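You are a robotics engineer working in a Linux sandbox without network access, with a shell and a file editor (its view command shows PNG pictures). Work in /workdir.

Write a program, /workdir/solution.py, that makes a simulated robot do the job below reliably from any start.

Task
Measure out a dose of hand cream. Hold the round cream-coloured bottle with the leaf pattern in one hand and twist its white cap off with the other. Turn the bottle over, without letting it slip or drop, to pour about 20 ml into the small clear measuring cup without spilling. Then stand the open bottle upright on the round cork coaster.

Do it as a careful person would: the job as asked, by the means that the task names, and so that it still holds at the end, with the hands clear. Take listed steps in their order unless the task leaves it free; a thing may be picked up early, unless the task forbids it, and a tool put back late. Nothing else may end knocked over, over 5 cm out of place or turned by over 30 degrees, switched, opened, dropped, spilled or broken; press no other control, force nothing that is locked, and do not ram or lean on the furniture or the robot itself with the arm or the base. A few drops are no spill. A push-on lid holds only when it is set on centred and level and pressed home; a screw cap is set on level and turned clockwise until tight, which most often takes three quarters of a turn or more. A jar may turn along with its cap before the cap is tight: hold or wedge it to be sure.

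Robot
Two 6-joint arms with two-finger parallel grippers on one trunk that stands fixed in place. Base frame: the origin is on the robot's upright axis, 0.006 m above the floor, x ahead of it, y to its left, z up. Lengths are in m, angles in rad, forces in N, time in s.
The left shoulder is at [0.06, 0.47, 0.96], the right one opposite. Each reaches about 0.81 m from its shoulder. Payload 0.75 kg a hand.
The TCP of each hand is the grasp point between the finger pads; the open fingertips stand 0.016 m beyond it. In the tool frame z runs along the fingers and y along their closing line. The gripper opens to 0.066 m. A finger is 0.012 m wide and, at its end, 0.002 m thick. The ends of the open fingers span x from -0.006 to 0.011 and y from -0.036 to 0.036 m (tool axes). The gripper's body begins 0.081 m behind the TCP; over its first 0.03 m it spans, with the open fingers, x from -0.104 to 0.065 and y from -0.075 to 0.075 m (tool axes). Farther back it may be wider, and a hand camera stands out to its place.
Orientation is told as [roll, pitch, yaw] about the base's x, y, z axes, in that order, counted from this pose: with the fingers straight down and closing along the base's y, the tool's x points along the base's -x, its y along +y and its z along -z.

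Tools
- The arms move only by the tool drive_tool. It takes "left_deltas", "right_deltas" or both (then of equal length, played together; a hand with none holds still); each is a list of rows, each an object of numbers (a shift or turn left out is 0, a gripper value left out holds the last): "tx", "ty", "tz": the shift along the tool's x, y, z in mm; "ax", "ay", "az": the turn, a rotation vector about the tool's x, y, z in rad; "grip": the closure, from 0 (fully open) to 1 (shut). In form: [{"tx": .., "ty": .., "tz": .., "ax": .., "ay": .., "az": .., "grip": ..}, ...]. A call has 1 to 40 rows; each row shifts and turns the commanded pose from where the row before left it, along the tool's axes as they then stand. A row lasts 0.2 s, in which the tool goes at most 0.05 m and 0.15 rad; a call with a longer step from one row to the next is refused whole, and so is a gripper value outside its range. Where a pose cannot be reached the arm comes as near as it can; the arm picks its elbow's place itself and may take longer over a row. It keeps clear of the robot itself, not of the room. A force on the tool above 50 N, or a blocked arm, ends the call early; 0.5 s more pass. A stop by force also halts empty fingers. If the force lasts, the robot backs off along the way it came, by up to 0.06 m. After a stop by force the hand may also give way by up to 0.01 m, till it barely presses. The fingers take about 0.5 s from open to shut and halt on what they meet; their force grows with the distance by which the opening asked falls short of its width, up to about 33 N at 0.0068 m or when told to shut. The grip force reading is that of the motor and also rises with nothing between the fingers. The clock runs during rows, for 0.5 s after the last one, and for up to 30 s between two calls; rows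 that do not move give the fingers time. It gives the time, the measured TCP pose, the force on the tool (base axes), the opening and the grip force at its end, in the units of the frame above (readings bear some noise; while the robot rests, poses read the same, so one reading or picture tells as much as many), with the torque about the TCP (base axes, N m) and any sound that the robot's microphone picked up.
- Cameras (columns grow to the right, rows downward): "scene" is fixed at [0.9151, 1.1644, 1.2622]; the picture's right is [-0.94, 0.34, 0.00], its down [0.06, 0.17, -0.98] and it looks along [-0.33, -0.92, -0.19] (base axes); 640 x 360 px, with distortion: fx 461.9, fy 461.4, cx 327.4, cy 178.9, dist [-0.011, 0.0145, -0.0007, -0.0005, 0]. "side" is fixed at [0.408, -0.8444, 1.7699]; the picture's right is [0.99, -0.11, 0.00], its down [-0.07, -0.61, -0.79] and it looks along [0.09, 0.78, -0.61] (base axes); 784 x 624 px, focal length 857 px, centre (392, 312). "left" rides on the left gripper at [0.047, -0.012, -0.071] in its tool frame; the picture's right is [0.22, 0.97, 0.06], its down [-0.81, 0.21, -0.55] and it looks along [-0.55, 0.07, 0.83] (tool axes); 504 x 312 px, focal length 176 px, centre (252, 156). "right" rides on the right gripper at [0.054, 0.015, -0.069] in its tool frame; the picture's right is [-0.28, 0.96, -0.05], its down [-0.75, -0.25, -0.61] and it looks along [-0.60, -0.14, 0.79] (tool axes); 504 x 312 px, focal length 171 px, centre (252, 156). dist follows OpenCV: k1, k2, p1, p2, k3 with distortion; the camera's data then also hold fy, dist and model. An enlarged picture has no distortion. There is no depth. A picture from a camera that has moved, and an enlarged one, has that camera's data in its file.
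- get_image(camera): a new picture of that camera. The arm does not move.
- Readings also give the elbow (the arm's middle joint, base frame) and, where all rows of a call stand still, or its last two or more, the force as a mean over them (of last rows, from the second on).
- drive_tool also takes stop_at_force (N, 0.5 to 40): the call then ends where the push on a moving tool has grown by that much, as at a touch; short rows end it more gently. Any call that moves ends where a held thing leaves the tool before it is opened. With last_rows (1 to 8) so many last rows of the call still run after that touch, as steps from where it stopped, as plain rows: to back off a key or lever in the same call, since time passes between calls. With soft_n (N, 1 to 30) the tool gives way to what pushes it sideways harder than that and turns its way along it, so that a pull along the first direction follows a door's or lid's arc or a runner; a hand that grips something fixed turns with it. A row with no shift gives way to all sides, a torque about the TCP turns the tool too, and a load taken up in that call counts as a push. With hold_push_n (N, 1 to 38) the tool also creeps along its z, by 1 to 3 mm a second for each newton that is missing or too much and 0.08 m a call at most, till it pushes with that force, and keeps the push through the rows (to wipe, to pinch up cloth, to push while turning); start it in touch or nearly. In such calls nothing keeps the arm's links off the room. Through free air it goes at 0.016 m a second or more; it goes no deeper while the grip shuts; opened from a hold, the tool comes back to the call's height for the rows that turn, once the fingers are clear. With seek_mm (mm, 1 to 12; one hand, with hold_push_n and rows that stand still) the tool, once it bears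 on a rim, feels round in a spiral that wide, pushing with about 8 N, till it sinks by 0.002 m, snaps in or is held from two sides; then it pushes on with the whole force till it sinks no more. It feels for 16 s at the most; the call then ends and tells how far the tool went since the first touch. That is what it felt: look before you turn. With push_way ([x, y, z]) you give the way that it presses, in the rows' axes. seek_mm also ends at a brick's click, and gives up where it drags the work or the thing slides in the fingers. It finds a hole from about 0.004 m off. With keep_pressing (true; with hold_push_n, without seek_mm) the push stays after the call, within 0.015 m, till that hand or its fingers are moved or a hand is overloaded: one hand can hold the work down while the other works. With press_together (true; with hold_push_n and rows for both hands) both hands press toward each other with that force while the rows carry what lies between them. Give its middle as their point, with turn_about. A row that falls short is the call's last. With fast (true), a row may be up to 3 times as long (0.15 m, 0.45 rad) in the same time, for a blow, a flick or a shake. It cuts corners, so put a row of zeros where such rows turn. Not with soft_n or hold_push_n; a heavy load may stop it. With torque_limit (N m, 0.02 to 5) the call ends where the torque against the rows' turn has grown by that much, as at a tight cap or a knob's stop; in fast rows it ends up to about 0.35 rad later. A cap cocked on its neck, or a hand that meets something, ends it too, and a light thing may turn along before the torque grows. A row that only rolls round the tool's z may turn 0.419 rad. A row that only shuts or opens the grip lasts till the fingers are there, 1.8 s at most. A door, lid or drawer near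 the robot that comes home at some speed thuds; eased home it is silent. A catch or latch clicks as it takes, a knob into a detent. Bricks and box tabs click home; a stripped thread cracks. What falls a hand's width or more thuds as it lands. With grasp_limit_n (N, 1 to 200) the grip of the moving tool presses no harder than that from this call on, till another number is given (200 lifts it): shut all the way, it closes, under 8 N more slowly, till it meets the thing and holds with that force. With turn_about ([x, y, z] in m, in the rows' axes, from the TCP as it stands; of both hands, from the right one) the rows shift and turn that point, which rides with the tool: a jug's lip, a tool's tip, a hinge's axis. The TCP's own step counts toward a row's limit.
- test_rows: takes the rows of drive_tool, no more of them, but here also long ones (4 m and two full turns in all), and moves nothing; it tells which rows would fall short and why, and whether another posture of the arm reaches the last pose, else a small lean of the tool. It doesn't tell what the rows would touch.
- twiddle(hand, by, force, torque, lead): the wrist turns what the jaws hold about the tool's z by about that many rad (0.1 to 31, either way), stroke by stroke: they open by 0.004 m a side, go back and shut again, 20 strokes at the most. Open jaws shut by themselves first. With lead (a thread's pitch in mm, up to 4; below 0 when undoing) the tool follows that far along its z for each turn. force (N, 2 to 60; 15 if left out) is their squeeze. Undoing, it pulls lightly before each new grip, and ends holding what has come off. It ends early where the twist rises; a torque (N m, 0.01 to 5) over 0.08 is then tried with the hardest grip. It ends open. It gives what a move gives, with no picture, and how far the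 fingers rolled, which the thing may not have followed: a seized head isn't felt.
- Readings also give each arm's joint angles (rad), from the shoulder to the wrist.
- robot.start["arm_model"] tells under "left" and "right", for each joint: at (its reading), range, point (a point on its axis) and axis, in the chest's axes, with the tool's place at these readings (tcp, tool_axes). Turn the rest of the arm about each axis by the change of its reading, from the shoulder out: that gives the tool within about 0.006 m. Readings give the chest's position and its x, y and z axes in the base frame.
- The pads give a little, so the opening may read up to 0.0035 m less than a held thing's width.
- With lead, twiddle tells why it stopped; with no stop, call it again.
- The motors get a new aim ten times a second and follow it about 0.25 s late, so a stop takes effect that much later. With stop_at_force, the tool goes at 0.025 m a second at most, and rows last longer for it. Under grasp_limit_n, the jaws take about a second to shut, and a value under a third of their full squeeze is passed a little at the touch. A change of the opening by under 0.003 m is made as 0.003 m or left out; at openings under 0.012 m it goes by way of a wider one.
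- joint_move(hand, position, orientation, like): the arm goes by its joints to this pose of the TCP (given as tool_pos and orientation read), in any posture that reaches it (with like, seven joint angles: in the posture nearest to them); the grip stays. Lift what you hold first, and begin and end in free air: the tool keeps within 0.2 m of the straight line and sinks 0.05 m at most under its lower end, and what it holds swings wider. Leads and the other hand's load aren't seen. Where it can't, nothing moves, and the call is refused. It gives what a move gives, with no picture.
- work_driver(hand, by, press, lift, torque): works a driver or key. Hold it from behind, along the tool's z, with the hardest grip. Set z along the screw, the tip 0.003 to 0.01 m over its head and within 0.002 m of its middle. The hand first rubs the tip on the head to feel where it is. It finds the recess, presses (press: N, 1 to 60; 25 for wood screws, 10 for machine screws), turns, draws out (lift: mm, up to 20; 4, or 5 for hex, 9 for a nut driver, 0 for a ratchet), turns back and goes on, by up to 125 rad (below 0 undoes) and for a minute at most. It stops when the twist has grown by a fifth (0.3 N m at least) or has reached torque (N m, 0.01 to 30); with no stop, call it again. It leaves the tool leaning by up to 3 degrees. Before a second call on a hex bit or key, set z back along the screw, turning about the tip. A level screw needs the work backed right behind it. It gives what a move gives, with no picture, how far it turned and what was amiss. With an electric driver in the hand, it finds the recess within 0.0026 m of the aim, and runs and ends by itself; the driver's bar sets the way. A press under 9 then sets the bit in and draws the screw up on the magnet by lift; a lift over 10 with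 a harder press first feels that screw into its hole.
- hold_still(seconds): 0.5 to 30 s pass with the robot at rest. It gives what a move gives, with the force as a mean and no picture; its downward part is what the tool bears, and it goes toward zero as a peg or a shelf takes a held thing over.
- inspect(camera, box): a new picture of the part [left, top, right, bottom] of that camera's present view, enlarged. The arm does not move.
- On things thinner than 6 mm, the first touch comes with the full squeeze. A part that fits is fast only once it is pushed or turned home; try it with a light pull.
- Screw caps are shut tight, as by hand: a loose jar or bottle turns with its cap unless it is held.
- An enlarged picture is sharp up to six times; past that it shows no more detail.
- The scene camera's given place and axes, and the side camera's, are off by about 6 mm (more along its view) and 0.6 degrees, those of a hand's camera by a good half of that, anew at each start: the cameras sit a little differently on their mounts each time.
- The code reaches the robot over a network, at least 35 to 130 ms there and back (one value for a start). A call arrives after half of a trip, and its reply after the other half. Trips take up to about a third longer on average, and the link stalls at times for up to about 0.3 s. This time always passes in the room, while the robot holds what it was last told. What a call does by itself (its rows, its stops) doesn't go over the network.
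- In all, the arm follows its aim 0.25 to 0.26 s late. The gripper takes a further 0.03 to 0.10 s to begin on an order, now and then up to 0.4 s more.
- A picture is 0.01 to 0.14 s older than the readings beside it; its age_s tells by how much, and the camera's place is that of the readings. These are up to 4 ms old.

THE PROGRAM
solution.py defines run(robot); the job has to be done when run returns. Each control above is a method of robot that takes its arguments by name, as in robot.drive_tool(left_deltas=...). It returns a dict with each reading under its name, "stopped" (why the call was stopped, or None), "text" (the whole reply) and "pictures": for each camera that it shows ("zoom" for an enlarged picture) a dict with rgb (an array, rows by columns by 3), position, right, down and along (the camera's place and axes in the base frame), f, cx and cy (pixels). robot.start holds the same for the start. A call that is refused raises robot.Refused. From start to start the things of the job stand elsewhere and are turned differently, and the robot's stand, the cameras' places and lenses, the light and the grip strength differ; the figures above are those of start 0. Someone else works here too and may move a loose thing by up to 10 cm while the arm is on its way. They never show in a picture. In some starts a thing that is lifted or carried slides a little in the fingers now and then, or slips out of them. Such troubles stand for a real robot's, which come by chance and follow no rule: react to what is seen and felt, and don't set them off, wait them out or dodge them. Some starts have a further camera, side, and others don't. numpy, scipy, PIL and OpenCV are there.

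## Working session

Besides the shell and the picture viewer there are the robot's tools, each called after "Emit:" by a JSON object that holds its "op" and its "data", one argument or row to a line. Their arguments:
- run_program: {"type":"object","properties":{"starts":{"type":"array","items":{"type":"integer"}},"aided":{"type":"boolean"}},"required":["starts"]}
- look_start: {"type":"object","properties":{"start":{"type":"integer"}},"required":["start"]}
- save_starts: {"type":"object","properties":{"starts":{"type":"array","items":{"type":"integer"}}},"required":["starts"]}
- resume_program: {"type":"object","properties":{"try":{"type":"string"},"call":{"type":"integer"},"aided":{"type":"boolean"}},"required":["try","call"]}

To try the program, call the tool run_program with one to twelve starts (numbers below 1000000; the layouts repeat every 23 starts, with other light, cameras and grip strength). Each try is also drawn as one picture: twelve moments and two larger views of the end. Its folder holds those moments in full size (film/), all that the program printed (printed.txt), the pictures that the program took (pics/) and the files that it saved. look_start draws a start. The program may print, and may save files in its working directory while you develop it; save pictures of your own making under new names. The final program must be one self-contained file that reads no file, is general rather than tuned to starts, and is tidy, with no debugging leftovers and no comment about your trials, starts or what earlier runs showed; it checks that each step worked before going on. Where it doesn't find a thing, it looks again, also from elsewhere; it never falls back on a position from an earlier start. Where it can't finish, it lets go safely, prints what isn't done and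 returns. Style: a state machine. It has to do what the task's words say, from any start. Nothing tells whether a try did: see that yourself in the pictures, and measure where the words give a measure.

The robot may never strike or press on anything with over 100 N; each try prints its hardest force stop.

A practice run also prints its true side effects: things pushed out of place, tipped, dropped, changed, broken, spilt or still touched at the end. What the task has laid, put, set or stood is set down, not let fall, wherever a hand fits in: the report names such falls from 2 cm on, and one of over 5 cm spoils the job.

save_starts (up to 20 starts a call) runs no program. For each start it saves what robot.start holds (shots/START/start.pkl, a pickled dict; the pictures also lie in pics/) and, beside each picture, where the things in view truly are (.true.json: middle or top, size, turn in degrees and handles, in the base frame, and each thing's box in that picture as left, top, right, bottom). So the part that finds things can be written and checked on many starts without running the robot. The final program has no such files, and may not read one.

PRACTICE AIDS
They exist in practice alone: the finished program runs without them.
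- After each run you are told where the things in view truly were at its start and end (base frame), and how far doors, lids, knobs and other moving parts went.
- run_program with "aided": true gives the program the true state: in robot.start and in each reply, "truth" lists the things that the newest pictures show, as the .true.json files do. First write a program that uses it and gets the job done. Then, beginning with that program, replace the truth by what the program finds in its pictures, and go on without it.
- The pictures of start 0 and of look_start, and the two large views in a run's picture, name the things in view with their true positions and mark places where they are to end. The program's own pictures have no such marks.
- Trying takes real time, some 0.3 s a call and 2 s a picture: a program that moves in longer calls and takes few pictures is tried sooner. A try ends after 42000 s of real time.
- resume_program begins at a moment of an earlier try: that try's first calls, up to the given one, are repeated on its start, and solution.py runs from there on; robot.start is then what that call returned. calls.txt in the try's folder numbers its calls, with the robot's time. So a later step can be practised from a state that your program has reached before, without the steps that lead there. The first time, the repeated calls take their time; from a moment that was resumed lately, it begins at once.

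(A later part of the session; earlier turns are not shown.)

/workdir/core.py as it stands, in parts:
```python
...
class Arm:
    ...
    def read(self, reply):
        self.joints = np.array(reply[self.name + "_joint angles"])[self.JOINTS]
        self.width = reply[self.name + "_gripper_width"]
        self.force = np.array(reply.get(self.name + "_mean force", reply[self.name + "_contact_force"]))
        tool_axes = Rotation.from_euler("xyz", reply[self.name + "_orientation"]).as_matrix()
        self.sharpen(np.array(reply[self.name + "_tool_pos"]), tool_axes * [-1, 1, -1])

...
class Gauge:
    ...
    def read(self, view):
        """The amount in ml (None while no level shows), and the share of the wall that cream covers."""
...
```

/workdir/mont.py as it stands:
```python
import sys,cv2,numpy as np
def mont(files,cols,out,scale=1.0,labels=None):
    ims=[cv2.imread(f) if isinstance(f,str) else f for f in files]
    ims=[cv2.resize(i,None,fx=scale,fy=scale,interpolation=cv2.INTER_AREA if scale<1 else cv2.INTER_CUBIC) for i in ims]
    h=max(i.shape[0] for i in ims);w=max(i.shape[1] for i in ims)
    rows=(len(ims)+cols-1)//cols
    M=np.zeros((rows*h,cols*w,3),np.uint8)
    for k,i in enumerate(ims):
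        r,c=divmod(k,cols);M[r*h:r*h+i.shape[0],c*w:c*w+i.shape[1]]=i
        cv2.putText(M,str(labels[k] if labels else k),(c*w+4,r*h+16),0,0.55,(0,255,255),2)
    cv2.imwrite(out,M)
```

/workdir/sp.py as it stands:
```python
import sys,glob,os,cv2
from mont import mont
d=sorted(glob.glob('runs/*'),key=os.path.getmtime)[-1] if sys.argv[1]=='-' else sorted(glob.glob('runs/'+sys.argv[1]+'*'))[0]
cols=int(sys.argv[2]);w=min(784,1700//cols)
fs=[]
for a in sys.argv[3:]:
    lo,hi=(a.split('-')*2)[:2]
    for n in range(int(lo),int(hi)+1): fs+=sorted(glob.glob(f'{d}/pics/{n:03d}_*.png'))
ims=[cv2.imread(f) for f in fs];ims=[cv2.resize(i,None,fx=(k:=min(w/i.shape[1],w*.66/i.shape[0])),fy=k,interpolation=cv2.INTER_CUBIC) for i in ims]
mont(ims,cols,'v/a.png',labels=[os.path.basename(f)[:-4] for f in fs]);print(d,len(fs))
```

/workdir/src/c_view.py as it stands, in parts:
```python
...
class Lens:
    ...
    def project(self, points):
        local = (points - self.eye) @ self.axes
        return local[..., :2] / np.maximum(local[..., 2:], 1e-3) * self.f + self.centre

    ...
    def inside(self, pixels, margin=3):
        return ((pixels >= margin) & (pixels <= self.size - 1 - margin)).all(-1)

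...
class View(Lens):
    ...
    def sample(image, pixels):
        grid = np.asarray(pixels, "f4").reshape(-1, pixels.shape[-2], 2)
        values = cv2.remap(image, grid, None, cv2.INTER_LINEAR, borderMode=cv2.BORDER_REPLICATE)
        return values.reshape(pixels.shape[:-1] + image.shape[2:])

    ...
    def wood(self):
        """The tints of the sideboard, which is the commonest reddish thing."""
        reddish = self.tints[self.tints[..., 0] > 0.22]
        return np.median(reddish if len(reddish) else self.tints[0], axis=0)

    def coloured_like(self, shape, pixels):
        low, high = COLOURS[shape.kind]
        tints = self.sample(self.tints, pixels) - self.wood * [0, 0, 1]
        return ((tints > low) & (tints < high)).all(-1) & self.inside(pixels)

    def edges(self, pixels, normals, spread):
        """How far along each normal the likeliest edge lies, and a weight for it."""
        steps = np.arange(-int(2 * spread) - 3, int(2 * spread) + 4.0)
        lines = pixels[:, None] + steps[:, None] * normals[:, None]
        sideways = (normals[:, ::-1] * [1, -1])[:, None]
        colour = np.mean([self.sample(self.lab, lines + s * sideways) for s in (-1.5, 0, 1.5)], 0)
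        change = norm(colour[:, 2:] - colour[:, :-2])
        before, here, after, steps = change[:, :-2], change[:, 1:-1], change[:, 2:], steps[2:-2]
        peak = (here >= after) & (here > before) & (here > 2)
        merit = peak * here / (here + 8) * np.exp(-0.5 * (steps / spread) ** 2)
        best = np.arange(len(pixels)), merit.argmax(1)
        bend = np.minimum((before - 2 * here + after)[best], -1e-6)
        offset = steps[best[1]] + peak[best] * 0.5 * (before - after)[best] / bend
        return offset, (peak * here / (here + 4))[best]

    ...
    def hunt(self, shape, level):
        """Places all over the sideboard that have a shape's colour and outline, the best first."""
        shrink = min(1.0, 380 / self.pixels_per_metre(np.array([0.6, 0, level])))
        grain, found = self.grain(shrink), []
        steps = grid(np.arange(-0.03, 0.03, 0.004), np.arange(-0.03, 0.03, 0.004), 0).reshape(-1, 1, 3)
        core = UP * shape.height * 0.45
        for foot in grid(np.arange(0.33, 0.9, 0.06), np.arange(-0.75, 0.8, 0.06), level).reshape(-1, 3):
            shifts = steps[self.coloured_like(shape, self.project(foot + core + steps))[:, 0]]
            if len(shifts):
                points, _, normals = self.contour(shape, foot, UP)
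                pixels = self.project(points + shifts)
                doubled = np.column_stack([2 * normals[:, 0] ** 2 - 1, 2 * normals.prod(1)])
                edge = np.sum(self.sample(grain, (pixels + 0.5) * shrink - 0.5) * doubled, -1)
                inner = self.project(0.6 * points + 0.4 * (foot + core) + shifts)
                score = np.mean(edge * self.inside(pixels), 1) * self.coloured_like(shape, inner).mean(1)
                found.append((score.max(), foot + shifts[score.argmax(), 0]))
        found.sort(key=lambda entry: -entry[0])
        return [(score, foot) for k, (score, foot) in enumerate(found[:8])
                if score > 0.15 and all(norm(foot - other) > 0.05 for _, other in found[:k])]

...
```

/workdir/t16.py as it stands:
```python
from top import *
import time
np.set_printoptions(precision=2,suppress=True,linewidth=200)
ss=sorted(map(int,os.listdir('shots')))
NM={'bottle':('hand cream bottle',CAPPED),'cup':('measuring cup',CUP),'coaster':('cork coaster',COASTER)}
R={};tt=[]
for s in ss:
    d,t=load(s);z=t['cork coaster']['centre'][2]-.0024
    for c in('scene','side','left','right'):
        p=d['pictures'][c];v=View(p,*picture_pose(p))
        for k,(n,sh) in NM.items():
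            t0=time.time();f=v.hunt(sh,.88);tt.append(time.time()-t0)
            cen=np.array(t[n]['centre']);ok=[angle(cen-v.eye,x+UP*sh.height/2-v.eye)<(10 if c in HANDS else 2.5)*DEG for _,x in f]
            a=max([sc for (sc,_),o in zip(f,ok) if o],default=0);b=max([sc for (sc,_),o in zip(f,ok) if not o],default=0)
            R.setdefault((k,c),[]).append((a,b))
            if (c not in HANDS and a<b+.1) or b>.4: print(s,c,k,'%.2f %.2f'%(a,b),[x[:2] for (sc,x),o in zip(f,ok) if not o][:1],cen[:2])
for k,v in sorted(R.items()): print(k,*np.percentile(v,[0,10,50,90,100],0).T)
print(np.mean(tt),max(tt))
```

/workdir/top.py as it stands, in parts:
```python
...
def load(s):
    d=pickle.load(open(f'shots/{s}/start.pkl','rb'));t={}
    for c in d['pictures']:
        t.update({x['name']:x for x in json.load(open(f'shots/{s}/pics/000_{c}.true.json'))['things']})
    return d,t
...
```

```bash
cd /workdir && python3 - <<'E'
p='src/c_view.py';s=open(p).read()
s=s.replace('''    def edges(self, pixels, normals, spread):''','''    def wooden(self, pixels):
        tints = self.sample(self.tints, pixels)
        return ((tints[..., 0] > 0.5 * self.wood[0]) & (np.abs(tints[..., 2] - self.wood[2]) < 0.8)
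                & self.inside(pixels))

    def edges(self, pixels, normals, spread):''')
s=s.replace('''                score = np.mean(edge * self.inside(pixels), 1) * self.coloured_like(shape, inner).mean(1)
''','''                around = self.project(1.4 * points[points[:, 2] < level + 0.04] - 0.4 * foot + shifts)
                score = (np.mean(edge * self.inside(pixels), 1) * self.coloured_like(shape, inner).mean(1)
                         * np.minimum(0.4 + self.wooden(around).mean(1), 1))
''')
open(p,'w').write(s)
E
cat src/[a-f]_*.py > core.py; sed -i 's/or b>.4: print/or b>.5: print/' t16.py; python3 t16.py | tail -40
```

```text
0 left cup 0.37 0.63 [array([ 0.56, -0.01])] [ 0.71 -0.12]
1 right cup 0.94 0.60 [array([0.64, 0.  ])] [ 0.62 -0.16]Traceback (most recent call last):
  File "/workdir/t16.py", line 12, in <module>
    t0=time.time();f=v.hunt(sh,.88);tt.append(time.time()-t0)
                     ~~~~~~^^^^^^^^
  File "/workdir/core.py", line 345, in hunt
    * np.minimum(0.4 + self.wooden(around).mean(1), 1))
                       ~~~~~~~~~~~^^^^^^^^
  File "/workdir/core.py", line 302, in wooden
    tints = self.sample(self.tints, pixels)
  File "/workdir/core.py", line 280, in sample
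    grid = np.asarray(pixels, "f4").reshape(-1, pixels.shape[-2], 2)
ValueError: cannot reshape array of size 0 into shape (0,2)
```

```bash
cd /workdir && python3 - <<'E'
p='src/c_view.py';s=open(p).read()
s=s.replace('''                around = self.project(1.4 * points[points[:, 2] < level + 0.04] - 0.4 * foot + shifts)
''','''                lowest = points[points[:, 2] < points[:, 2].min() + 0.04]
                around = self.project(1.4 * lowest - 0.4 * foot + shifts)
''')
open(p,'w').write(s)
E
cat src/[a-f]_*.py > core.py; python3 t16.py | tail -52 | cut -c1-100
```

```text
29 side cup 0.92 0.60 [array([0.69, 0.14])] [0.53 0.14]
30 side cup 0.48 0.43 [array([ 0.4 , -0.04])] [ 0.74 -0.2 ]
30 side coaster 0.00 0.00 [] [0.55 0.02]
30 right cup 0.76 0.59 [array([0.59, 0.01])] [ 0.74 -0.2 ]
32 side cup 0.95 0.53 [array([0.48, 0.11])] [ 0.57 -0.04]
32 left cup 0.21 0.64 [array([0.44, 0.14])] [ 0.57 -0.04]
33 side bottle 0.97 0.53 [array([ 0.48, -0.11])] [ 0.61 -0.1 ]
33 side cup 0.94 0.69 [array([ 0.6, -0.1])] [ 0.58 -0.37]
34 scene cup 0.85 0.50 [array([ 0.72, -0.48])] [ 0.5  -0.13]
34 side cup 0.91 0.56 [array([ 0.51, -0.05])] [ 0.5  -0.13]
36 scene cup 0.88 0.55 [array([ 0.69, -0.37])] [ 0.57 -0.21]
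37 side cup 0.92 0.63 [array([0.43, 0.04])] [ 0.57 -0.25]
37 left cup 0.00 0.55 [array([0.42, 0.05])] [ 0.57 -0.25]
38 right cup 0.91 0.54 [array([ 0.67, -0.15])] [ 0.65 -0.36]
39 scene cup 0.86 0.51 [array([ 0.6 , -0.25])] [ 0.71 -0.36]
39 side cup 0.89 0.52 [array([ 0.61, -0.4 ])] [ 0.71 -0.36]
100 scene cup 0.39 0.37 [array([ 0.64, -0.31])] [ 0.59 -0.27]
100 side cup 0.95 0.52 [array([0.61, 0.05])] [ 0.59 -0.27]
257 scene coaster 0.41 0.32 [array([0.65, 0.63])] [0.67 0.18]
257 side cup 0.95 0.54 [array([ 0.6 , -0.06])] [ 0.6  -0.16]
4567 scene cup 0.88 0.54 [array([ 0.65, -0.28])] [ 0.57 -0.21]
4567 side cup 0.93 0.59 [array([ 0.62, -0.01])] [ 0.57 -0.21]
4567 right cup 0.94 0.65 [array([ 0.6 , -0.02])] [ 0.57 -0.21]
9999 side cup 0.94 0.53 [array([ 0.55, -0.01])] [ 0.48 -0.26]
12345 side cup 0.94 0.54 [array([ 0.59, -0.07])] [ 0.48 -0.26]
77777 left cup 0.00 0.51 [array([0.42, 0.05])] [ 0.57 -0.25]
100001 side cup 0.91 0.51 [array([ 0.52, -0.03])] [ 0.59 -0.11]
222222 side cup 0.94 0.54 [array([ 0.51, -0.09])] [ 0.55 -0.22]
271828 scene cup 0.87 0.57 [array([ 0.44, -0.3 ])] [ 0.57 -0.25]
271828 side cup 0.87 0.50 [array([0.48, 0.3 ])] [ 0.57 -0.25]
314159 right cup 0.78 0.63 [array([ 0.56, -0.52])] [ 0.76 -0.51]
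333334 scene cup 0.89 0.58 [array([0.64, 0.13])] [0.72 0.14]
456789 side cup 0.87 0.52 [array([0.47, 0.09])] [ 0.57 -0.04]
456789 left cup 0.00 0.58 [array([0.44, 0.14])] [ 0.57 -0.04]
700007 scene coaster 0.00 0.19 [array([0.76, 0.57])] [ 0.56 -0.39]
700007 right cup 0.63 0.56 [array([ 0.58, -0.57])] [ 0.76 -0.51]
812346 side cup 0.94 0.55 [array([0.5 , 0.12])] [ 0.57 -0.04]
812346 left cup 0.00 0.50 [array([0.44, 0.13])] [ 0.57 -0.04]
900001 side cup 0.90 0.59 [array([ 0.51, -0.04])] [ 0.5  -0.13]
('bottle', 'left') [0.   0.   0.   0.83 0.87] [0.16 0.19 0.23 0.37 0.42]
('bottle', 'right') [0.   0.   0.3  0.84 0.92] [0.   0.16 0.24 0.34 0.44]
('bottle', 'scene') [0.36 0.6  0.81 0.89 0.92] [0.   0.   0.23 0.32 0.36]
('bottle', 'side') [0.37 0.83 0.91 0.95 0.98] [0.   0.21 0.28 0.41 0.6 ]
('coaster', 'left') [0.   0.   0.57 0.86 0.9 ] [0.   0.   0.15 0.23 0.29]
('coaster', 'right') [0.   0.   0.   0.79 0.87] [0.   0.   0.   0.23 0.28]
('coaster', 'scene') [0.   0.39 0.76 0.87 0.89] [0.   0.   0.   0.31 0.46]
('coaster', 'side') [0.   0.82 0.91 0.94 0.96] [0.   0.   0.   0.23 0.41]
('cup', 'left') [0.   0.   0.   0.38 0.92] [0.   0.19 0.32 0.5  0.64]
('cup', 'right') [0.   0.   0.92 0.95 0.96] [0.   0.21 0.32 0.59 0.65]
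('cup', 'scene') [0.25 0.71 0.87 0.9  0.93] [0.21 0.26 0.37 0.51 0.58]
('cup', 'side') [0.48 0.9  0.93 0.95 0.96] [0.23 0.31 0.47 0.6  0.69]
0.2859964569409688 1.0081427097320557
```

```bash
cd /workdir && cat t13.py; cat t14.py; python3 sp.py 015 3 147 149 155 157 160-164
```

```text
import pickle,os,numpy as np,cv2,time
from core import *
from mont import mont
(rig,th,held,vs),n=pickle.load(open('runs/015_start1/poured.pkl','rb'));W=rig.world
C=W.pose(th['cup'][1])[0];ims=[]
for t,v in [vs[0],vs[8]]+vs[14:19]+[(0,vs[-1][0])]:
    m=v.fit(CUP,C,UP,.003,.004);t0=time.time();g=Gauge(v,m.foot,W.pose(held,v.moment)[:2]);t1=time.time();r=g.read(v)
    print(t,r,g.least(),g.trace[:2],t1-t0,time.time()-t1)
    ims.append(cv2.cvtColor(cv2.resize((128+127*g.trace[2][::-1]).astype('u1'),(205,352),interpolation=0),8))
mont(ims,8,'v/a.png')
import pickle,os,numpy as np,cv2,time
from core import *
(rig,th,held,vs),n=pickle.load(open('runs/015_start1/poured.pkl','rb'));W=rig.world;p=rig.arms['right']
C=W.pose(th['cup'][1])[0];f,u=W.in_hand(held);print(f,u,W.mounts['right'][0],W.values[W.mount_errors['right']])
def vis(c,pit,t,h):
    rs=np.arange(30,170.,5)*DEG;roll=np.interp(t*DEG,[angle(p.axes_at(np.r_[C,pit*DEG,r])@u,UP) for r in rs],rs)
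    R=p.axes_at(np.r_[C,pit*DEG,roll]);tcp=C+UP*h-R@(f+u*.167)
    L=Lens(rig.pictures['right'],tcp+R@c,R@W.mounts['right'][1]);L.f=208
    g=Gauge(L,C,(tcp+R@f,R@u));a=g.least()
    e=L.project(tcp+np.array([[-.001,.0285,.0165],[-.0071,.0302,-.0008]])*[1,-1,1]@R.T);d=e[1]-e[0]
    side=lambda x:(x[...,0]-e[0,0])*d[1]-(x[...,1]-e[0,1])*d[0]
    g.open&=side(g.pixels)*side(L.project(tcp))>0
    return '%2.0f(%2d)'%(g.least(),g.open[60].sum())
for c in([.052,.004,-.071],[.052,.013,-.071],[.052,.021,-.071]):
  print(c)
  for pit in(10,22,32):
    print(' pitch',pit,' | '.join(f'{t}: '+' '.join(vis(np.array(c),pit,t,h) for h in(.085,.095,.105,.115)) for t in(88,96,104,110)))
runs/015_start1 5
```

View /workdir/v/a.png

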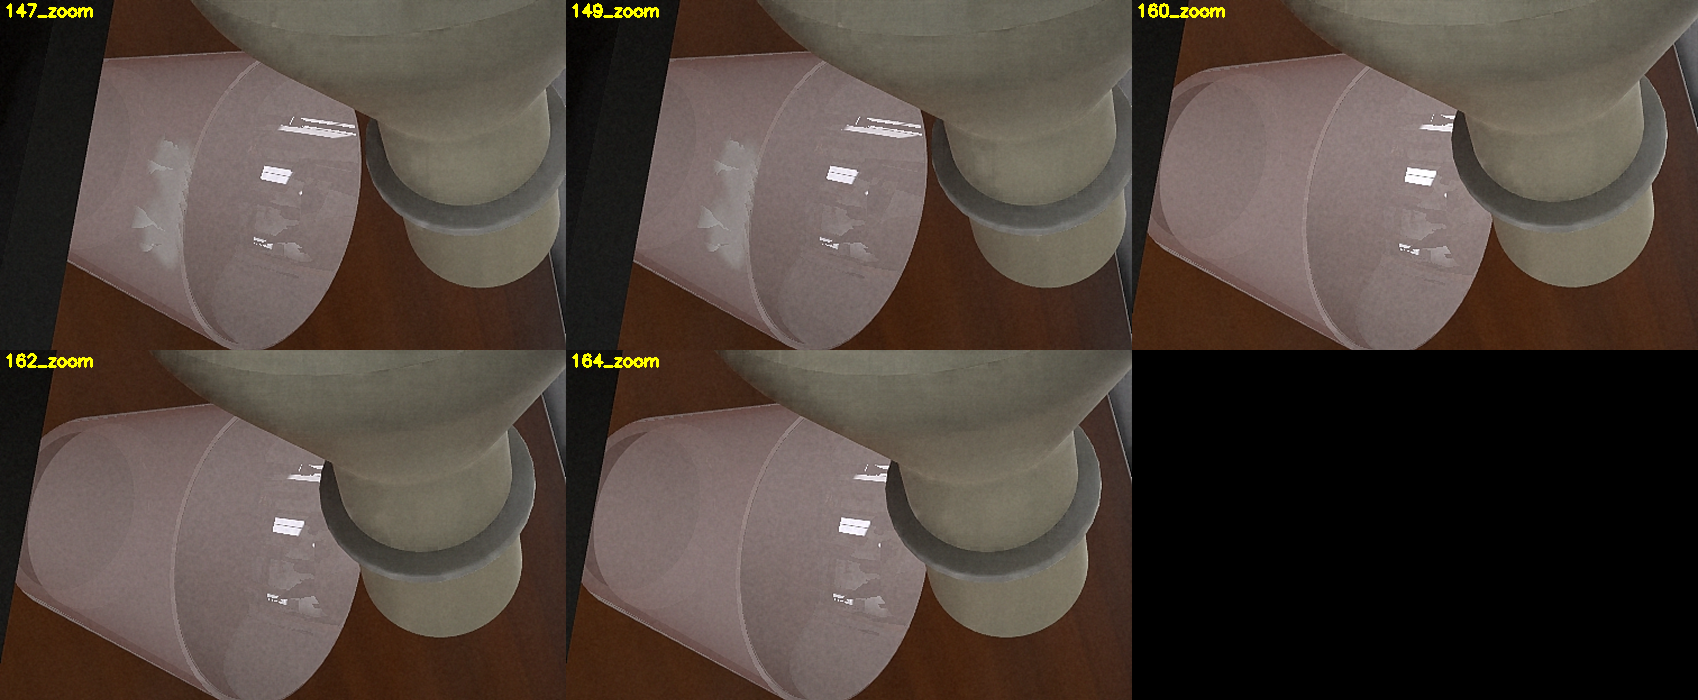

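```bash
cd /workdir && ls runs/015_start1/pics | tail -32 | grep png | tr '\n' ' '; python3 sp.py 015 4 172-200
```

```text
166_zoom.png 169_zoom.png 173_zoom.png 175_zoom.png 178_zoom.png 180_zoom.png 182_zoom.png 184_zoom.png 185_zoom.png 187_right.png 188_left.png 189_zoom.png 190_zoom.png 191_zoom.png 194_zoom.png 195_zoom.png runs/015_start1 14
```

View /workdir/v/a.png

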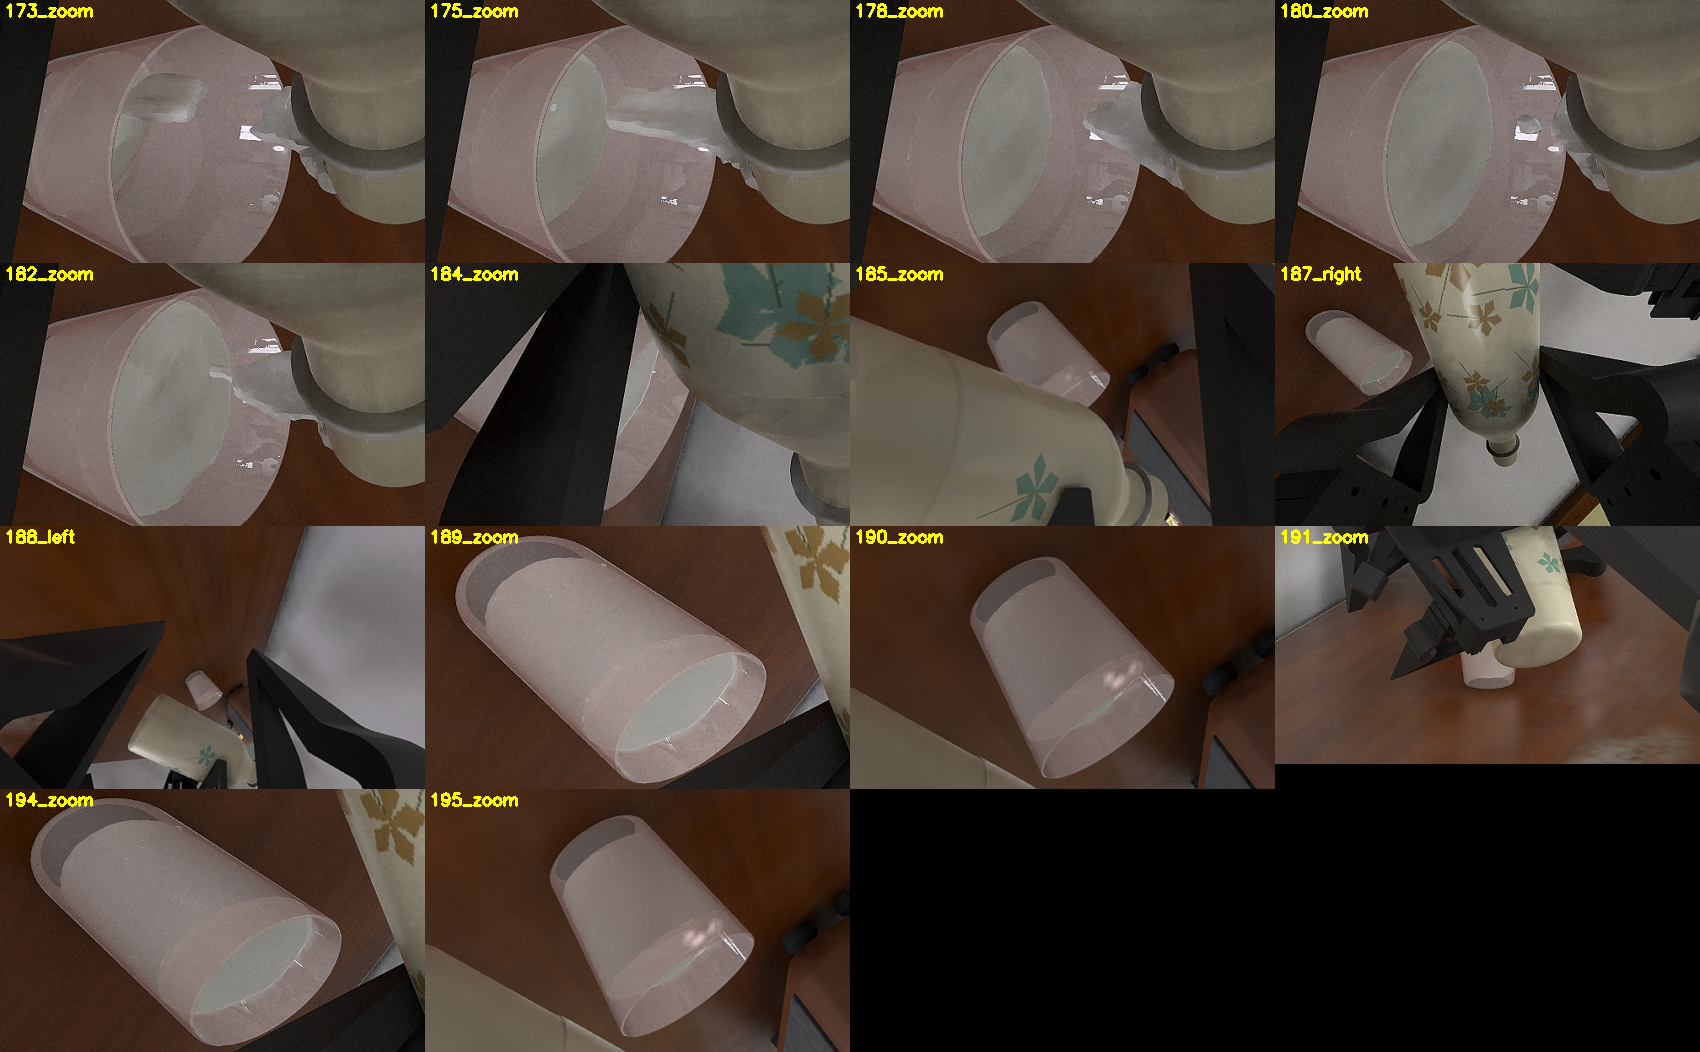

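```bash
cd /workdir && wc -l runs/*/joints.txt && python3 - <<'E'
import numpy as np,pickle
from core import *
np.set_printoptions(precision=1,suppress=True,linewidth=200)
(rig,th),n=pickle.load(open('runs/008_start1/pre.pkl','rb'))
a=rig.arms['right'];print(a.lengths*1000,np.degrees(a.limits).tolist(),np.degrees(a.zero),a.shoulder*1000)
for r in('008_start1','010_start1','012_start1'):
    D=np.loadtxt(f'runs/{r}/joints.txt');D=D[D[:,1]==1]
    for p,d in list(zip(D,D[1:]))[:26]:
        print(int(d[0]),int(d[2]),'dcmd',np.degrees(d[3:9]-p[3:9])[[0,1,2,4,5]],'lag',np.degrees(d[9:15]-d[3:9]))
E
```

```text
   28 runs/009_start1/joints.txt
   47 runs/010_start1/joints.txt
   18 runs/012_start1/joints.txt
   16 runs/013_start1/joints.txt
   18 runs/014_start1/joints.txt
    8 runs/015_start1/joints.txt
  135 total
[305.8 300.  199.8] [[-175.00021824019274, 175.00021824019274], [-103.99986122537625, 69.99997270451807], [2.000195662801704, 178.00022525549772], [-175.00021824019274, 175.00021824019274], [-105.00024553567467, 125.99972168501448], [-175.00021824019274, 175.00021824019274]] [-11.2  11.2   0. ] [  60.  -470.   960.1]Traceback (most recent call last):
  File "<stdin>", line 7, in <module>
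    arr = _read(fname, dtype=dtype, comment=comment, delimiter=delimiter,
                converters=converters, skiplines=skiprows, usecols=usecols,
                unpack=unpack, ndmin=ndmin, encoding=encoding,
                max_rows=max_rows, quote=quotechar)
    fh = np.lib._datasource.open(fname, 'rt', encoding=encoding)
    return ds.open(path, mode, encoding=encoding, newline=newline)
           ~~~~~~~^^^^^^^^^^^^^^^^^^^^^^^^^^^^^^^^^^^^^^^^^^^^^^^^
    raise FileNotFoundError(f"{path} not found.")
FileNotFoundError: runs/008_start1/joints.txt not found.
```

```bash
cd /workdir && python3 - <<'E'
import numpy as np,pickle
np.set_printoptions(precision=1,suppress=True,linewidth=200)
for r,h in(('010_start1',1),('012_start1',1),('015_start1',1),('010_start1',0)):
    D=np.loadtxt(f'runs/{r}/joints.txt');D=D[D[:,1]==h];print(r,h)
    for p,d in list(zip(D,D[1:]))[:14 if h else 30]:
        print(int(d[0]),int(d[2]),'dcmd',np.degrees(d[3:9]-p[3:9])[[0,1,2,4,5]],'lag',np.degrees(d[9:15]-d[3:9]))
E
```

```text
010_start1 1
42 0 dcmd [ 0.2  0.4  0.8 -0.6 -0.1] lag [-0.1  0.1  0.  -0.1  0.3  0.2]
43 0 dcmd [ 0.1  3.7 -5.8  2.7 -0.2] lag [ 0.1  0.2  0.8  0.7 -0.2 -0.3]
44 0 dcmd [ 0.  -0.1 -0.8  0.4 -0. ] lag [ 0.1  0.3  0.7 -0.   0.2  0.1]
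45 0 dcmd [-0.2 -0.1  0.1 -0.4  0.1] lag [ 0.3  0.5  0.6  0.3  0.5 -0.3]
46 0 dcmd [-0.1 -0.1  0.1 -0.2  0.1] lag [ 0.3  0.6  0.5  0.2  0.7 -0.1]
47 0 dcmd [-0.   2.1 -3.5  1.  -0.1] lag [ 0.1  0.1  0.9 -0.4 -0.1  0.2]
48 0 dcmd [ 0.   0.4 -0.3  0.7  0.1] lag [ 0.1  0.2  0.8  0.3 -0.2 -0.1]
49 0 dcmd [ 0.1  2.6 -4.1  1.8 -0.3] lag [ 0.1  0.1  0.9  0.6 -0.  -0.3]
50 0 dcmd [0. 0. 0. 0. 0.] lag [ 0.   0.2  0.7 -0.3  0.2  0.1]
51 1 dcmd [ 0.  -2.6 -0.3 -0.1  0. ] lag [ 0.   2.8  0.9 -0.2  0.5  0.1]
52 1 dcmd [ 0.  -3.4 -1.4  4.8  0. ] lag [ 0.   2.9  0.9 -0.1  0.3  0.1]
53 1 dcmd [  3.5   1.4  -8.4  12.5 -28.2] lag [-0.1  1.5  1.   0.1  0.2  0.3]
54 1 dcmd [ 0.2  1.   0.1 -0.  -0.3] lag [0.1 0.5 0.8 0.2 0.3 0. ]
55 1 dcmd [-0.2  1.   0.1  0.2  0.1] lag [ 0.2  0.6  0.8  1.   0.1 -0.7]
012_start1 1
104 1 dcmd [ 3.2  0.8 -0.8 -0.7 30.3] lag [-0.1  0.5  1.2  0.6  0.4 -1. ]
105 1 dcmd [ 1.6  2.3 -0.5 -1.2 15.1] lag [-0.1  0.4  1.1  0.6  0.8 -1. ]
112 1 dcmd [ 0.2  0.9 -0.6 -0.5  4.9] lag [-0.1  0.5  1.1  0.3  0.5 -0.6]
116 1 dcmd [ 0.2  0.7 -0.2 -0.2  5. ] lag [-0.1  0.5  1.  -0.1  0.2 -0.6]
120 1 dcmd [ 0.3  0.9 -0.2 -0.3  5.2] lag [-0.1  0.6  1.1  0.6  0.1 -1.2]
124 1 dcmd [ 0.2  0.9 -0.4 -0.6  5.1] lag [-0.1  0.5  1.1  0.3  0.5 -0.7]
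128 1 dcmd [ 0.1  1.1 -0.3 -1.1  4.7] lag [-0.2  0.6  0.9 -0.2  0.6 -0.3]
132 1 dcmd [ 0.1  0.  -0.6  0.5  5.2] lag [-0.1  0.6  1.1  0.3 -0.  -0.5]
136 1 dcmd [-0.  -0.3 -1.1  1.9  4.6] lag [-0.   0.9  1.3 -0.6 -0.2  0.2]
141 1 dcmd [-0.1 -0.5 -1.2  1.3  5.2] lag [ 0.1  1.4  1.2  0.2 -0.1 -0.5]
145 1 dcmd [-0.2 -0.7 -1.   1.3  4.9] lag [ 0.2  2.2  1.5 -0.8 -0.3  0.2]
149 1 dcmd [-0.2 -0.8 -1.5  1.5  5.2] lag [ 0.1  3.   1.4 -0.1 -0.2 -0.1]
153 1 dcmd [-0.1 -1.  -1.1  1.1  4.5] lag [ 0.2  3.2  1.4 -0.4 -0.2  0.3]
158 1 dcmd [-0.3 -0.4 -0.7  1.   5.2] lag [ 0.2  3.2  1.2  0.1  0.2 -0.3]
015_start1 1
113 1 dcmd [ 0.   1.4 -6.9  6.2 33.1] lag [-0.1  0.6  1.1  7.2  0.  -7.7]
128 1 dcmd [ -0.   -1.7   7.1  -5.6 -33.1] lag [-0.1  2.4  0.3 -0.7  0.3  0.6]
129 1 dcmd [-0.3  0.1 -8.   6.9 39.2] lag [  0.2   2.3   1.2  14.1   0.2 -14.7]
144 1 dcmd [ -0.   -1.9   8.2  -7.  -39.3] lag [ 0.2  3.3  0.2 -1.1  0.5  1.1]
145 1 dcmd [ -0.6   1.2 -10.1   8.5  45.9] lag [  0.1   2.1   1.3  15.7   0.  -16.2]
156 1 dcmd [  0.6  -1.2  10.3  -8.3 -45.8] lag [-0.1  3.   0.3  1.6  0.5 -1.6]
159 1 dcmd [ -1.2  -4.5   0.8   3.2 -27.4] lag [ 0.1  3.   0.4 -1.4  0.   1.2]
010_start1 0
60 0 dcmd [ -0.3   2.   -0.2  -0.4 -79.9] lag [0.1 0.2 0.6 0.  0.2 0.3]
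62 0 dcmd [  0.    1.5   0.7  -2.  -85.5] lag [0.  0.2 0.2 0.1 0.2 0.3]
63 0 dcmd [0. 0. 0. 0. 0.] lag [-0.   0.3  0.1 -0.1  0.3  0. ]
65 0 dcmd [ 0.   1.5  2.4 -3.6  0.3] lag [ 0.  -0.2  0.6 -0.2 -0.2 -0.1]
66 0 dcmd [-0.1  1.6  0.2 -1.3  0.2] lag [ 0.1  0.1  0.5 -0.1  0.1 -0.2]
67 0 dcmd [-0.1 -0.2  0.1 -0.2  0. ] lag [ 0.2  0.4  0.4 -0.1  0.2 -0. ]
68 0 dcmd [-0.1 -0.3  0.1 -0.1  0. ] lag [ 0.1  0.6  0.4  0.1  0.2 -0.2]
69 0 dcmd [-0.  -0.2  0.   0.   0. ] lag [ 0.1  0.8  0.4  0.2 -0.  -0.3]
70 0 dcmd [ 0.  -0.2 -0.   0.2  0. ] lag [ 0.1  0.9  0.5  0.1 -0.2 -0.3]
71 0 dcmd [-0.   0.6  0.5 -1.2 -0.1] lag [ 0.1  0.4 -0.1  0.2  0.7 -0.1]
72 0 dcmd [ 0.   0.6  0.5 -0.7  0. ] lag [ 0.  -0.1  0.5  0.2 -0.1 -0.2]
73 0 dcmd [-0.   0.5 -0.5  0.6  0. ] lag [ 0.1 -0.1  1.1  0.2 -0.5 -0.2]
74 0 dcmd [-0.   0.1 -0.6  0.4  0. ] lag [ 0.1  0.3  0.9  0.1  0.  -0.2]
75 0 dcmd [ 0.  -0.2  0.  -0.2  0. ] lag [ 0.   0.5  0.7  0.3  0.2 -0.2]
78 0 dcmd [0. 0. 0. 0. 0.] lag [ 0.1  0.6  0.6  0.3  0.3 -0.2]
79 0 dcmd [ 0.  -0.1 -0.   0.1 55. ] lag [ 0.1  0.7  0.5  0.2  0.2 -0.7]
80 0 dcmd [ 0.  -0.1 -0.   0.1 55. ] lag [ 0.1  0.8  0.8  0.4  0.  -0.6]
81 0 dcmd [ 0.  -0.1 -0.   0.1 55. ] lag [ 0.2  0.9  0.7  0.6  0.1 -0.8]
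83 0 dcmd [ 0.  -0.1 -0.   0.1 55. ] lag [ 0.4  1.   0.6  0.5 -0.1 -0.5]
85 0 dcmd [ 0.  -0.1 -0.   0.1 55. ] lag [ 0.3  1.1  0.5  0.5  0.1 -0.8]
86 0 dcmd [ 0.  -0.1 -0.   0.1 55. ] lag [ 0.4  1.2  0.5  0.4  0.  -0.5]
87 0 dcmd [ 0.  -1.7 -0.7  2.4  0. ] lag [ 0.4  2.5  1.3  0.2 -0.8 -0.3]
88 0 dcmd [ 0.  -1.5 -1.   2.6  0. ] lag [ 0.1  2.5  1.1  0.1 -0.3 -0.4]
89 0 dcmd [ 0.  -1.3 -1.4  2.7  0. ] lag [ 0.2  2.3  1.3  0.  -0.4 -0.3]
94 0 dcmd [ -22.4   23.9  -42.4   44.2 -164.8] lag [  9.8  -3.6   4.1   0.1 -10.8  70.7]
95 0 dcmd [ -9.1  13.2   9.3  -8.9 -71.1] lag [ 12.  -31.8  63.8  16.  -49.3  65. ]
96 0 dcmd [-6.3  8.  -9.3 10.8 -7.2] lag [  7.5 -42.8  84.9  29.4 -61.3  51.4]
97 0 dcmd [-0.2  2.6  0.   5.5 -0.3] lag [ -3.1 -37.9  75.   33.8 -54.   41.9]
98 0 dcmd [ 5.   1.2  0.  -0.4  8.8] lag [ -8.6 -21.9  43.3  31.3 -39.1  45.1]
99 0 dcmd [0. 0. 0. 0. 0.] lag [ -8.4 -21.4  42.   31.6 -38.   45.7]
```

```bash
cd /workdir && grep -h "spot" runs/007_start1/printed.txt runs/007_start12/printed.txt runs/008_start1/printed.txt runs/010_start1/printed.txt | cut -c1-110 | tail -75; grep -h "TEXT\|STOPPED" runs/*/printed.txt | cut -c1-330 | head -12
```

```text
   [1] spot scene bottle share 1.00 seen 1.00 surprise 1.2 doubt 22.4 moved [ 12.6   1.4 -10.9]
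   [2] spot scene cup share 1.00 seen 1.00 surprise 0.6 doubt 12.8 moved [ 6.9 -0.4 -1.7]
   [3] spot scene coaster share 0.94 seen 0.94 surprise 0.9 doubt 11.4 moved [0.6 4.5 0.9]
   [5] spot left finger share 1.00 seen 1.00 surprise 1.8 doubt 3.0 moved [-7.1  3.9  7.1]
   [6] spot left finger share 1.00 seen 1.00 surprise 1.0 doubt 1.3 moved [-1.5  2.4  2.3]
   [7] spot left bottle share 0.99 seen 0.99 surprise 2.0 doubt 32.2 moved [-18.5 -14.5  15.6]
   [8] spot left cup share 0.61 seen 0.61 surprise 0.5 doubt 3.5 moved [-0.7  1.8 -0.3]
   [9] spot left coaster share 0.92 seen 0.92 surprise 1.1 doubt 3.5 moved [-2.1 -1.6  0.3]
   [11] spot left bottle share 0.96 seen 0.96 surprise 2.4 doubt 5.7 moved [5.5 3.5 2.4]
   [12] spot left cup share 1.00 seen 1.00 surprise 1.4 doubt 2.6 moved [1.  2.6 0.1]
   spot left coaster out of view
   [14] spot left bottle share 0.99 seen 0.99 surprise 3.3 doubt 1.9 moved [-0.2  2.8 -0.4]
   [15] spot left cup share 0.48 seen 0.48 surprise 1.9 doubt 1.5 moved [-1.2 -2.6 -1.5]
   [16] spot left coaster share 0.96 seen 0.96 surprise 2.4 doubt 1.5 moved [-3.3 -2.1  0.5]
   [18] spot right finger share 1.00 seen 1.00 surprise 1.5 doubt 3.0 moved [ 1.6  5.1 -3.2]
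   [19] spot right finger share 0.98 seen 0.98 surprise 0.9 doubt 1.1 moved [ 1.  -1.4 -0.1]
   [20] spot right bottle share 0.99 seen 0.99 surprise 1.1 doubt 31.0 moved [  2.4 -17.   -0.8]
   [21] spot right cup share 0.99 seen 0.99 surprise 0.7 doubt 2.5 moved [-1.8 -1.9  0.5]
   [22] spot right coaster share 0.80 seen 0.80 surprise 0.8 doubt 3.0 moved [-2.2  0.1 -1.2]
   [24] spot right bottle share 0.98 seen 0.98 surprise 1.4 doubt 4.2 moved [1.2 1.2 4. ]
   spot right cup out of view
   [25] spot right coaster share 0.98 seen 0.47 surprise 0.9 doubt 2.4 moved [ 0.3  1.7 -2.7]
   [27] spot right bottle share 0.99 seen 0.99 surprise 0.8 doubt 1.9 moved [-0.8 -0.9  0.8]
   [28] spot right cup share 1.00 seen 1.00 surprise 0.5 doubt 1.4 moved [-0.7 -0.3 -0.1]
   [29] spot right coaster share 0.58 seen 0.58 surprise 0.7 doubt 1.5 moved [-0.3  0.3 -0.8]
   [32] spot right bottle share 0.91 seen 0.66 surprise 0.7 doubt 2.8 moved [0.  1.  1.3]
   [33] spot right cup share 0.97 seen 0.97 surprise 1.1 doubt 1.3 moved [-0.   1.2 -0.5]
   [39] spot right bottle share 0.91 seen 0.65 surprise 2.4 doubt 1.0 moved [-1.   0.5 -0.7]
   [40] spot right cup share 1.00 seen 0.64 surprise 0.8 doubt 0.9 moved [ 0.1  0.1 -0.5]
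   [49] spot right bottle share 0.93 seen 0.67 surprise 0.9 doubt 0.8 moved [-0.8 -0.4 -0.7]
   [50] spot left bottle share 0.91 seen 0.91 surprise 1.7 doubt 0.9 moved [-1.4 -0.   2.2]
   [52] spot right bottle share 0.74 seen 0.54 surprise 6.5 doubt 0.7 moved [3.7 0.9 2. ]
   [53] spot left bottle share 0.91 seen 0.91 surprise 2.4 doubt 0.8 moved [ 1.3 -1.9  1.7]
   [54] spot scene bottle share 0.82 seen 0.82 surprise 3.8 doubt 0.8 moved [ 4.4 -9.6 -2.4]
   [58] spot right bottle share 0.78 seen 0.57 surprise 1.4 doubt 5.0 moved [5.9 3.2 1.2]
   [59] spot left bottle share 0.92 seen 0.92 surprise 0.8 doubt 5.2 moved [ 2.1 -1.1  2.2]
   [60] spot scene bottle share 0.92 seen 0.92 surprise 1.6 doubt 5.2 moved [ 5.  -8.2 -1.6]
   [63] spot right bottle share 0.82 seen 0.60 surprise 1.0 doubt 5.0 moved [ 5.3  0.1 -0.9]
   [64] spot scene bottle share 0.89 seen 0.89 surprise 0.7 doubt 5.2 moved [ 2.5 -2.3 -1.4]
   [66] spot right bottle share 0.81 seen 0.59 surprise 0.9 doubt 5.0 moved [ 3.7 -0.9 -3.2]
   [67] spot scene bottle share 0.81 seen 0.81 surprise 0.5 doubt 5.3 moved [ 1.2 -0.3 -0.9]
   [69] spot right bottle share 0.95 seen 0.71 surprise 1.5 doubt 5.0 moved [ 2.6  1.6 -6.2]
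   [70] spot scene bottle share 0.83 seen 0.83 surprise 0.8 doubt 5.3 moved [-2.1  1.6 -3.6]
   [72] spot right bottle share 0.90 seen 0.66 surprise 1.2 doubt 5.0 moved [ 1.1  3.2 -4.9]
   [73] spot scene bottle share 0.83 seen 0.83 surprise 0.6 doubt 5.4 moved [-2.6  2.1 -2.3]
   [75] spot right bottle share 0.78 seen 0.58 surprise 0.9 doubt 5.0 moved [ 3.8 -0.6 -3.2]
   [76] spot scene bottle share 0.81 seen 0.81 surprise 0.5 doubt 5.3 moved [ 1.2 -0.4 -1.1]
   [78] spot right bottle share 0.76 seen 0.56 surprise 1.2 doubt 5.0 moved [5.7 2.8 1.3]
   [79] spot scene bottle share 0.87 seen 0.87 surprise 1.6 doubt 5.2 moved [ 4.8 -7.5 -1. ]
   [56] spot left bottle share 0.77 seen 0.77 surprise 0.5 doubt 5.4 moved [-0.2 -0.1  3.1]
   [57] spot scene bottle share 0.80 seen 0.80 surprise 2.7 doubt 1.9 moved [  5.8 -16.4  -6.9]
   [59] spot left bottle share 0.85 seen 0.85 surprise 0.6 doubt 3.1 moved [ 0.   0.3 -1.1]
   [61] spot left bottle share 0.87 seen 0.87 surprise 2.7 doubt 1.3 moved [ 1.8 -0.8 -5.6]
   [64] spot left bottle share 0.81 seen 0.81 surprise 1.1 doubt 1.0 moved [-0.3  1.   2. ]
[94] STOPPED drive_tool stopped in row 5 (left hand): the arm was blocked (hand on the other arm); the commanded pose is now the measured one
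[94] TEXT left hand out of reach, approached as far as the arm can: row 17 (row 17: the arm is stretched; short by 0.004 m and 0.052 rad)
[100] TEXT left hand out of reach, approached as far as the arm can: row 5 (row 5: the arm is stretched; short by 0.003 m and 0.0 rad)
```

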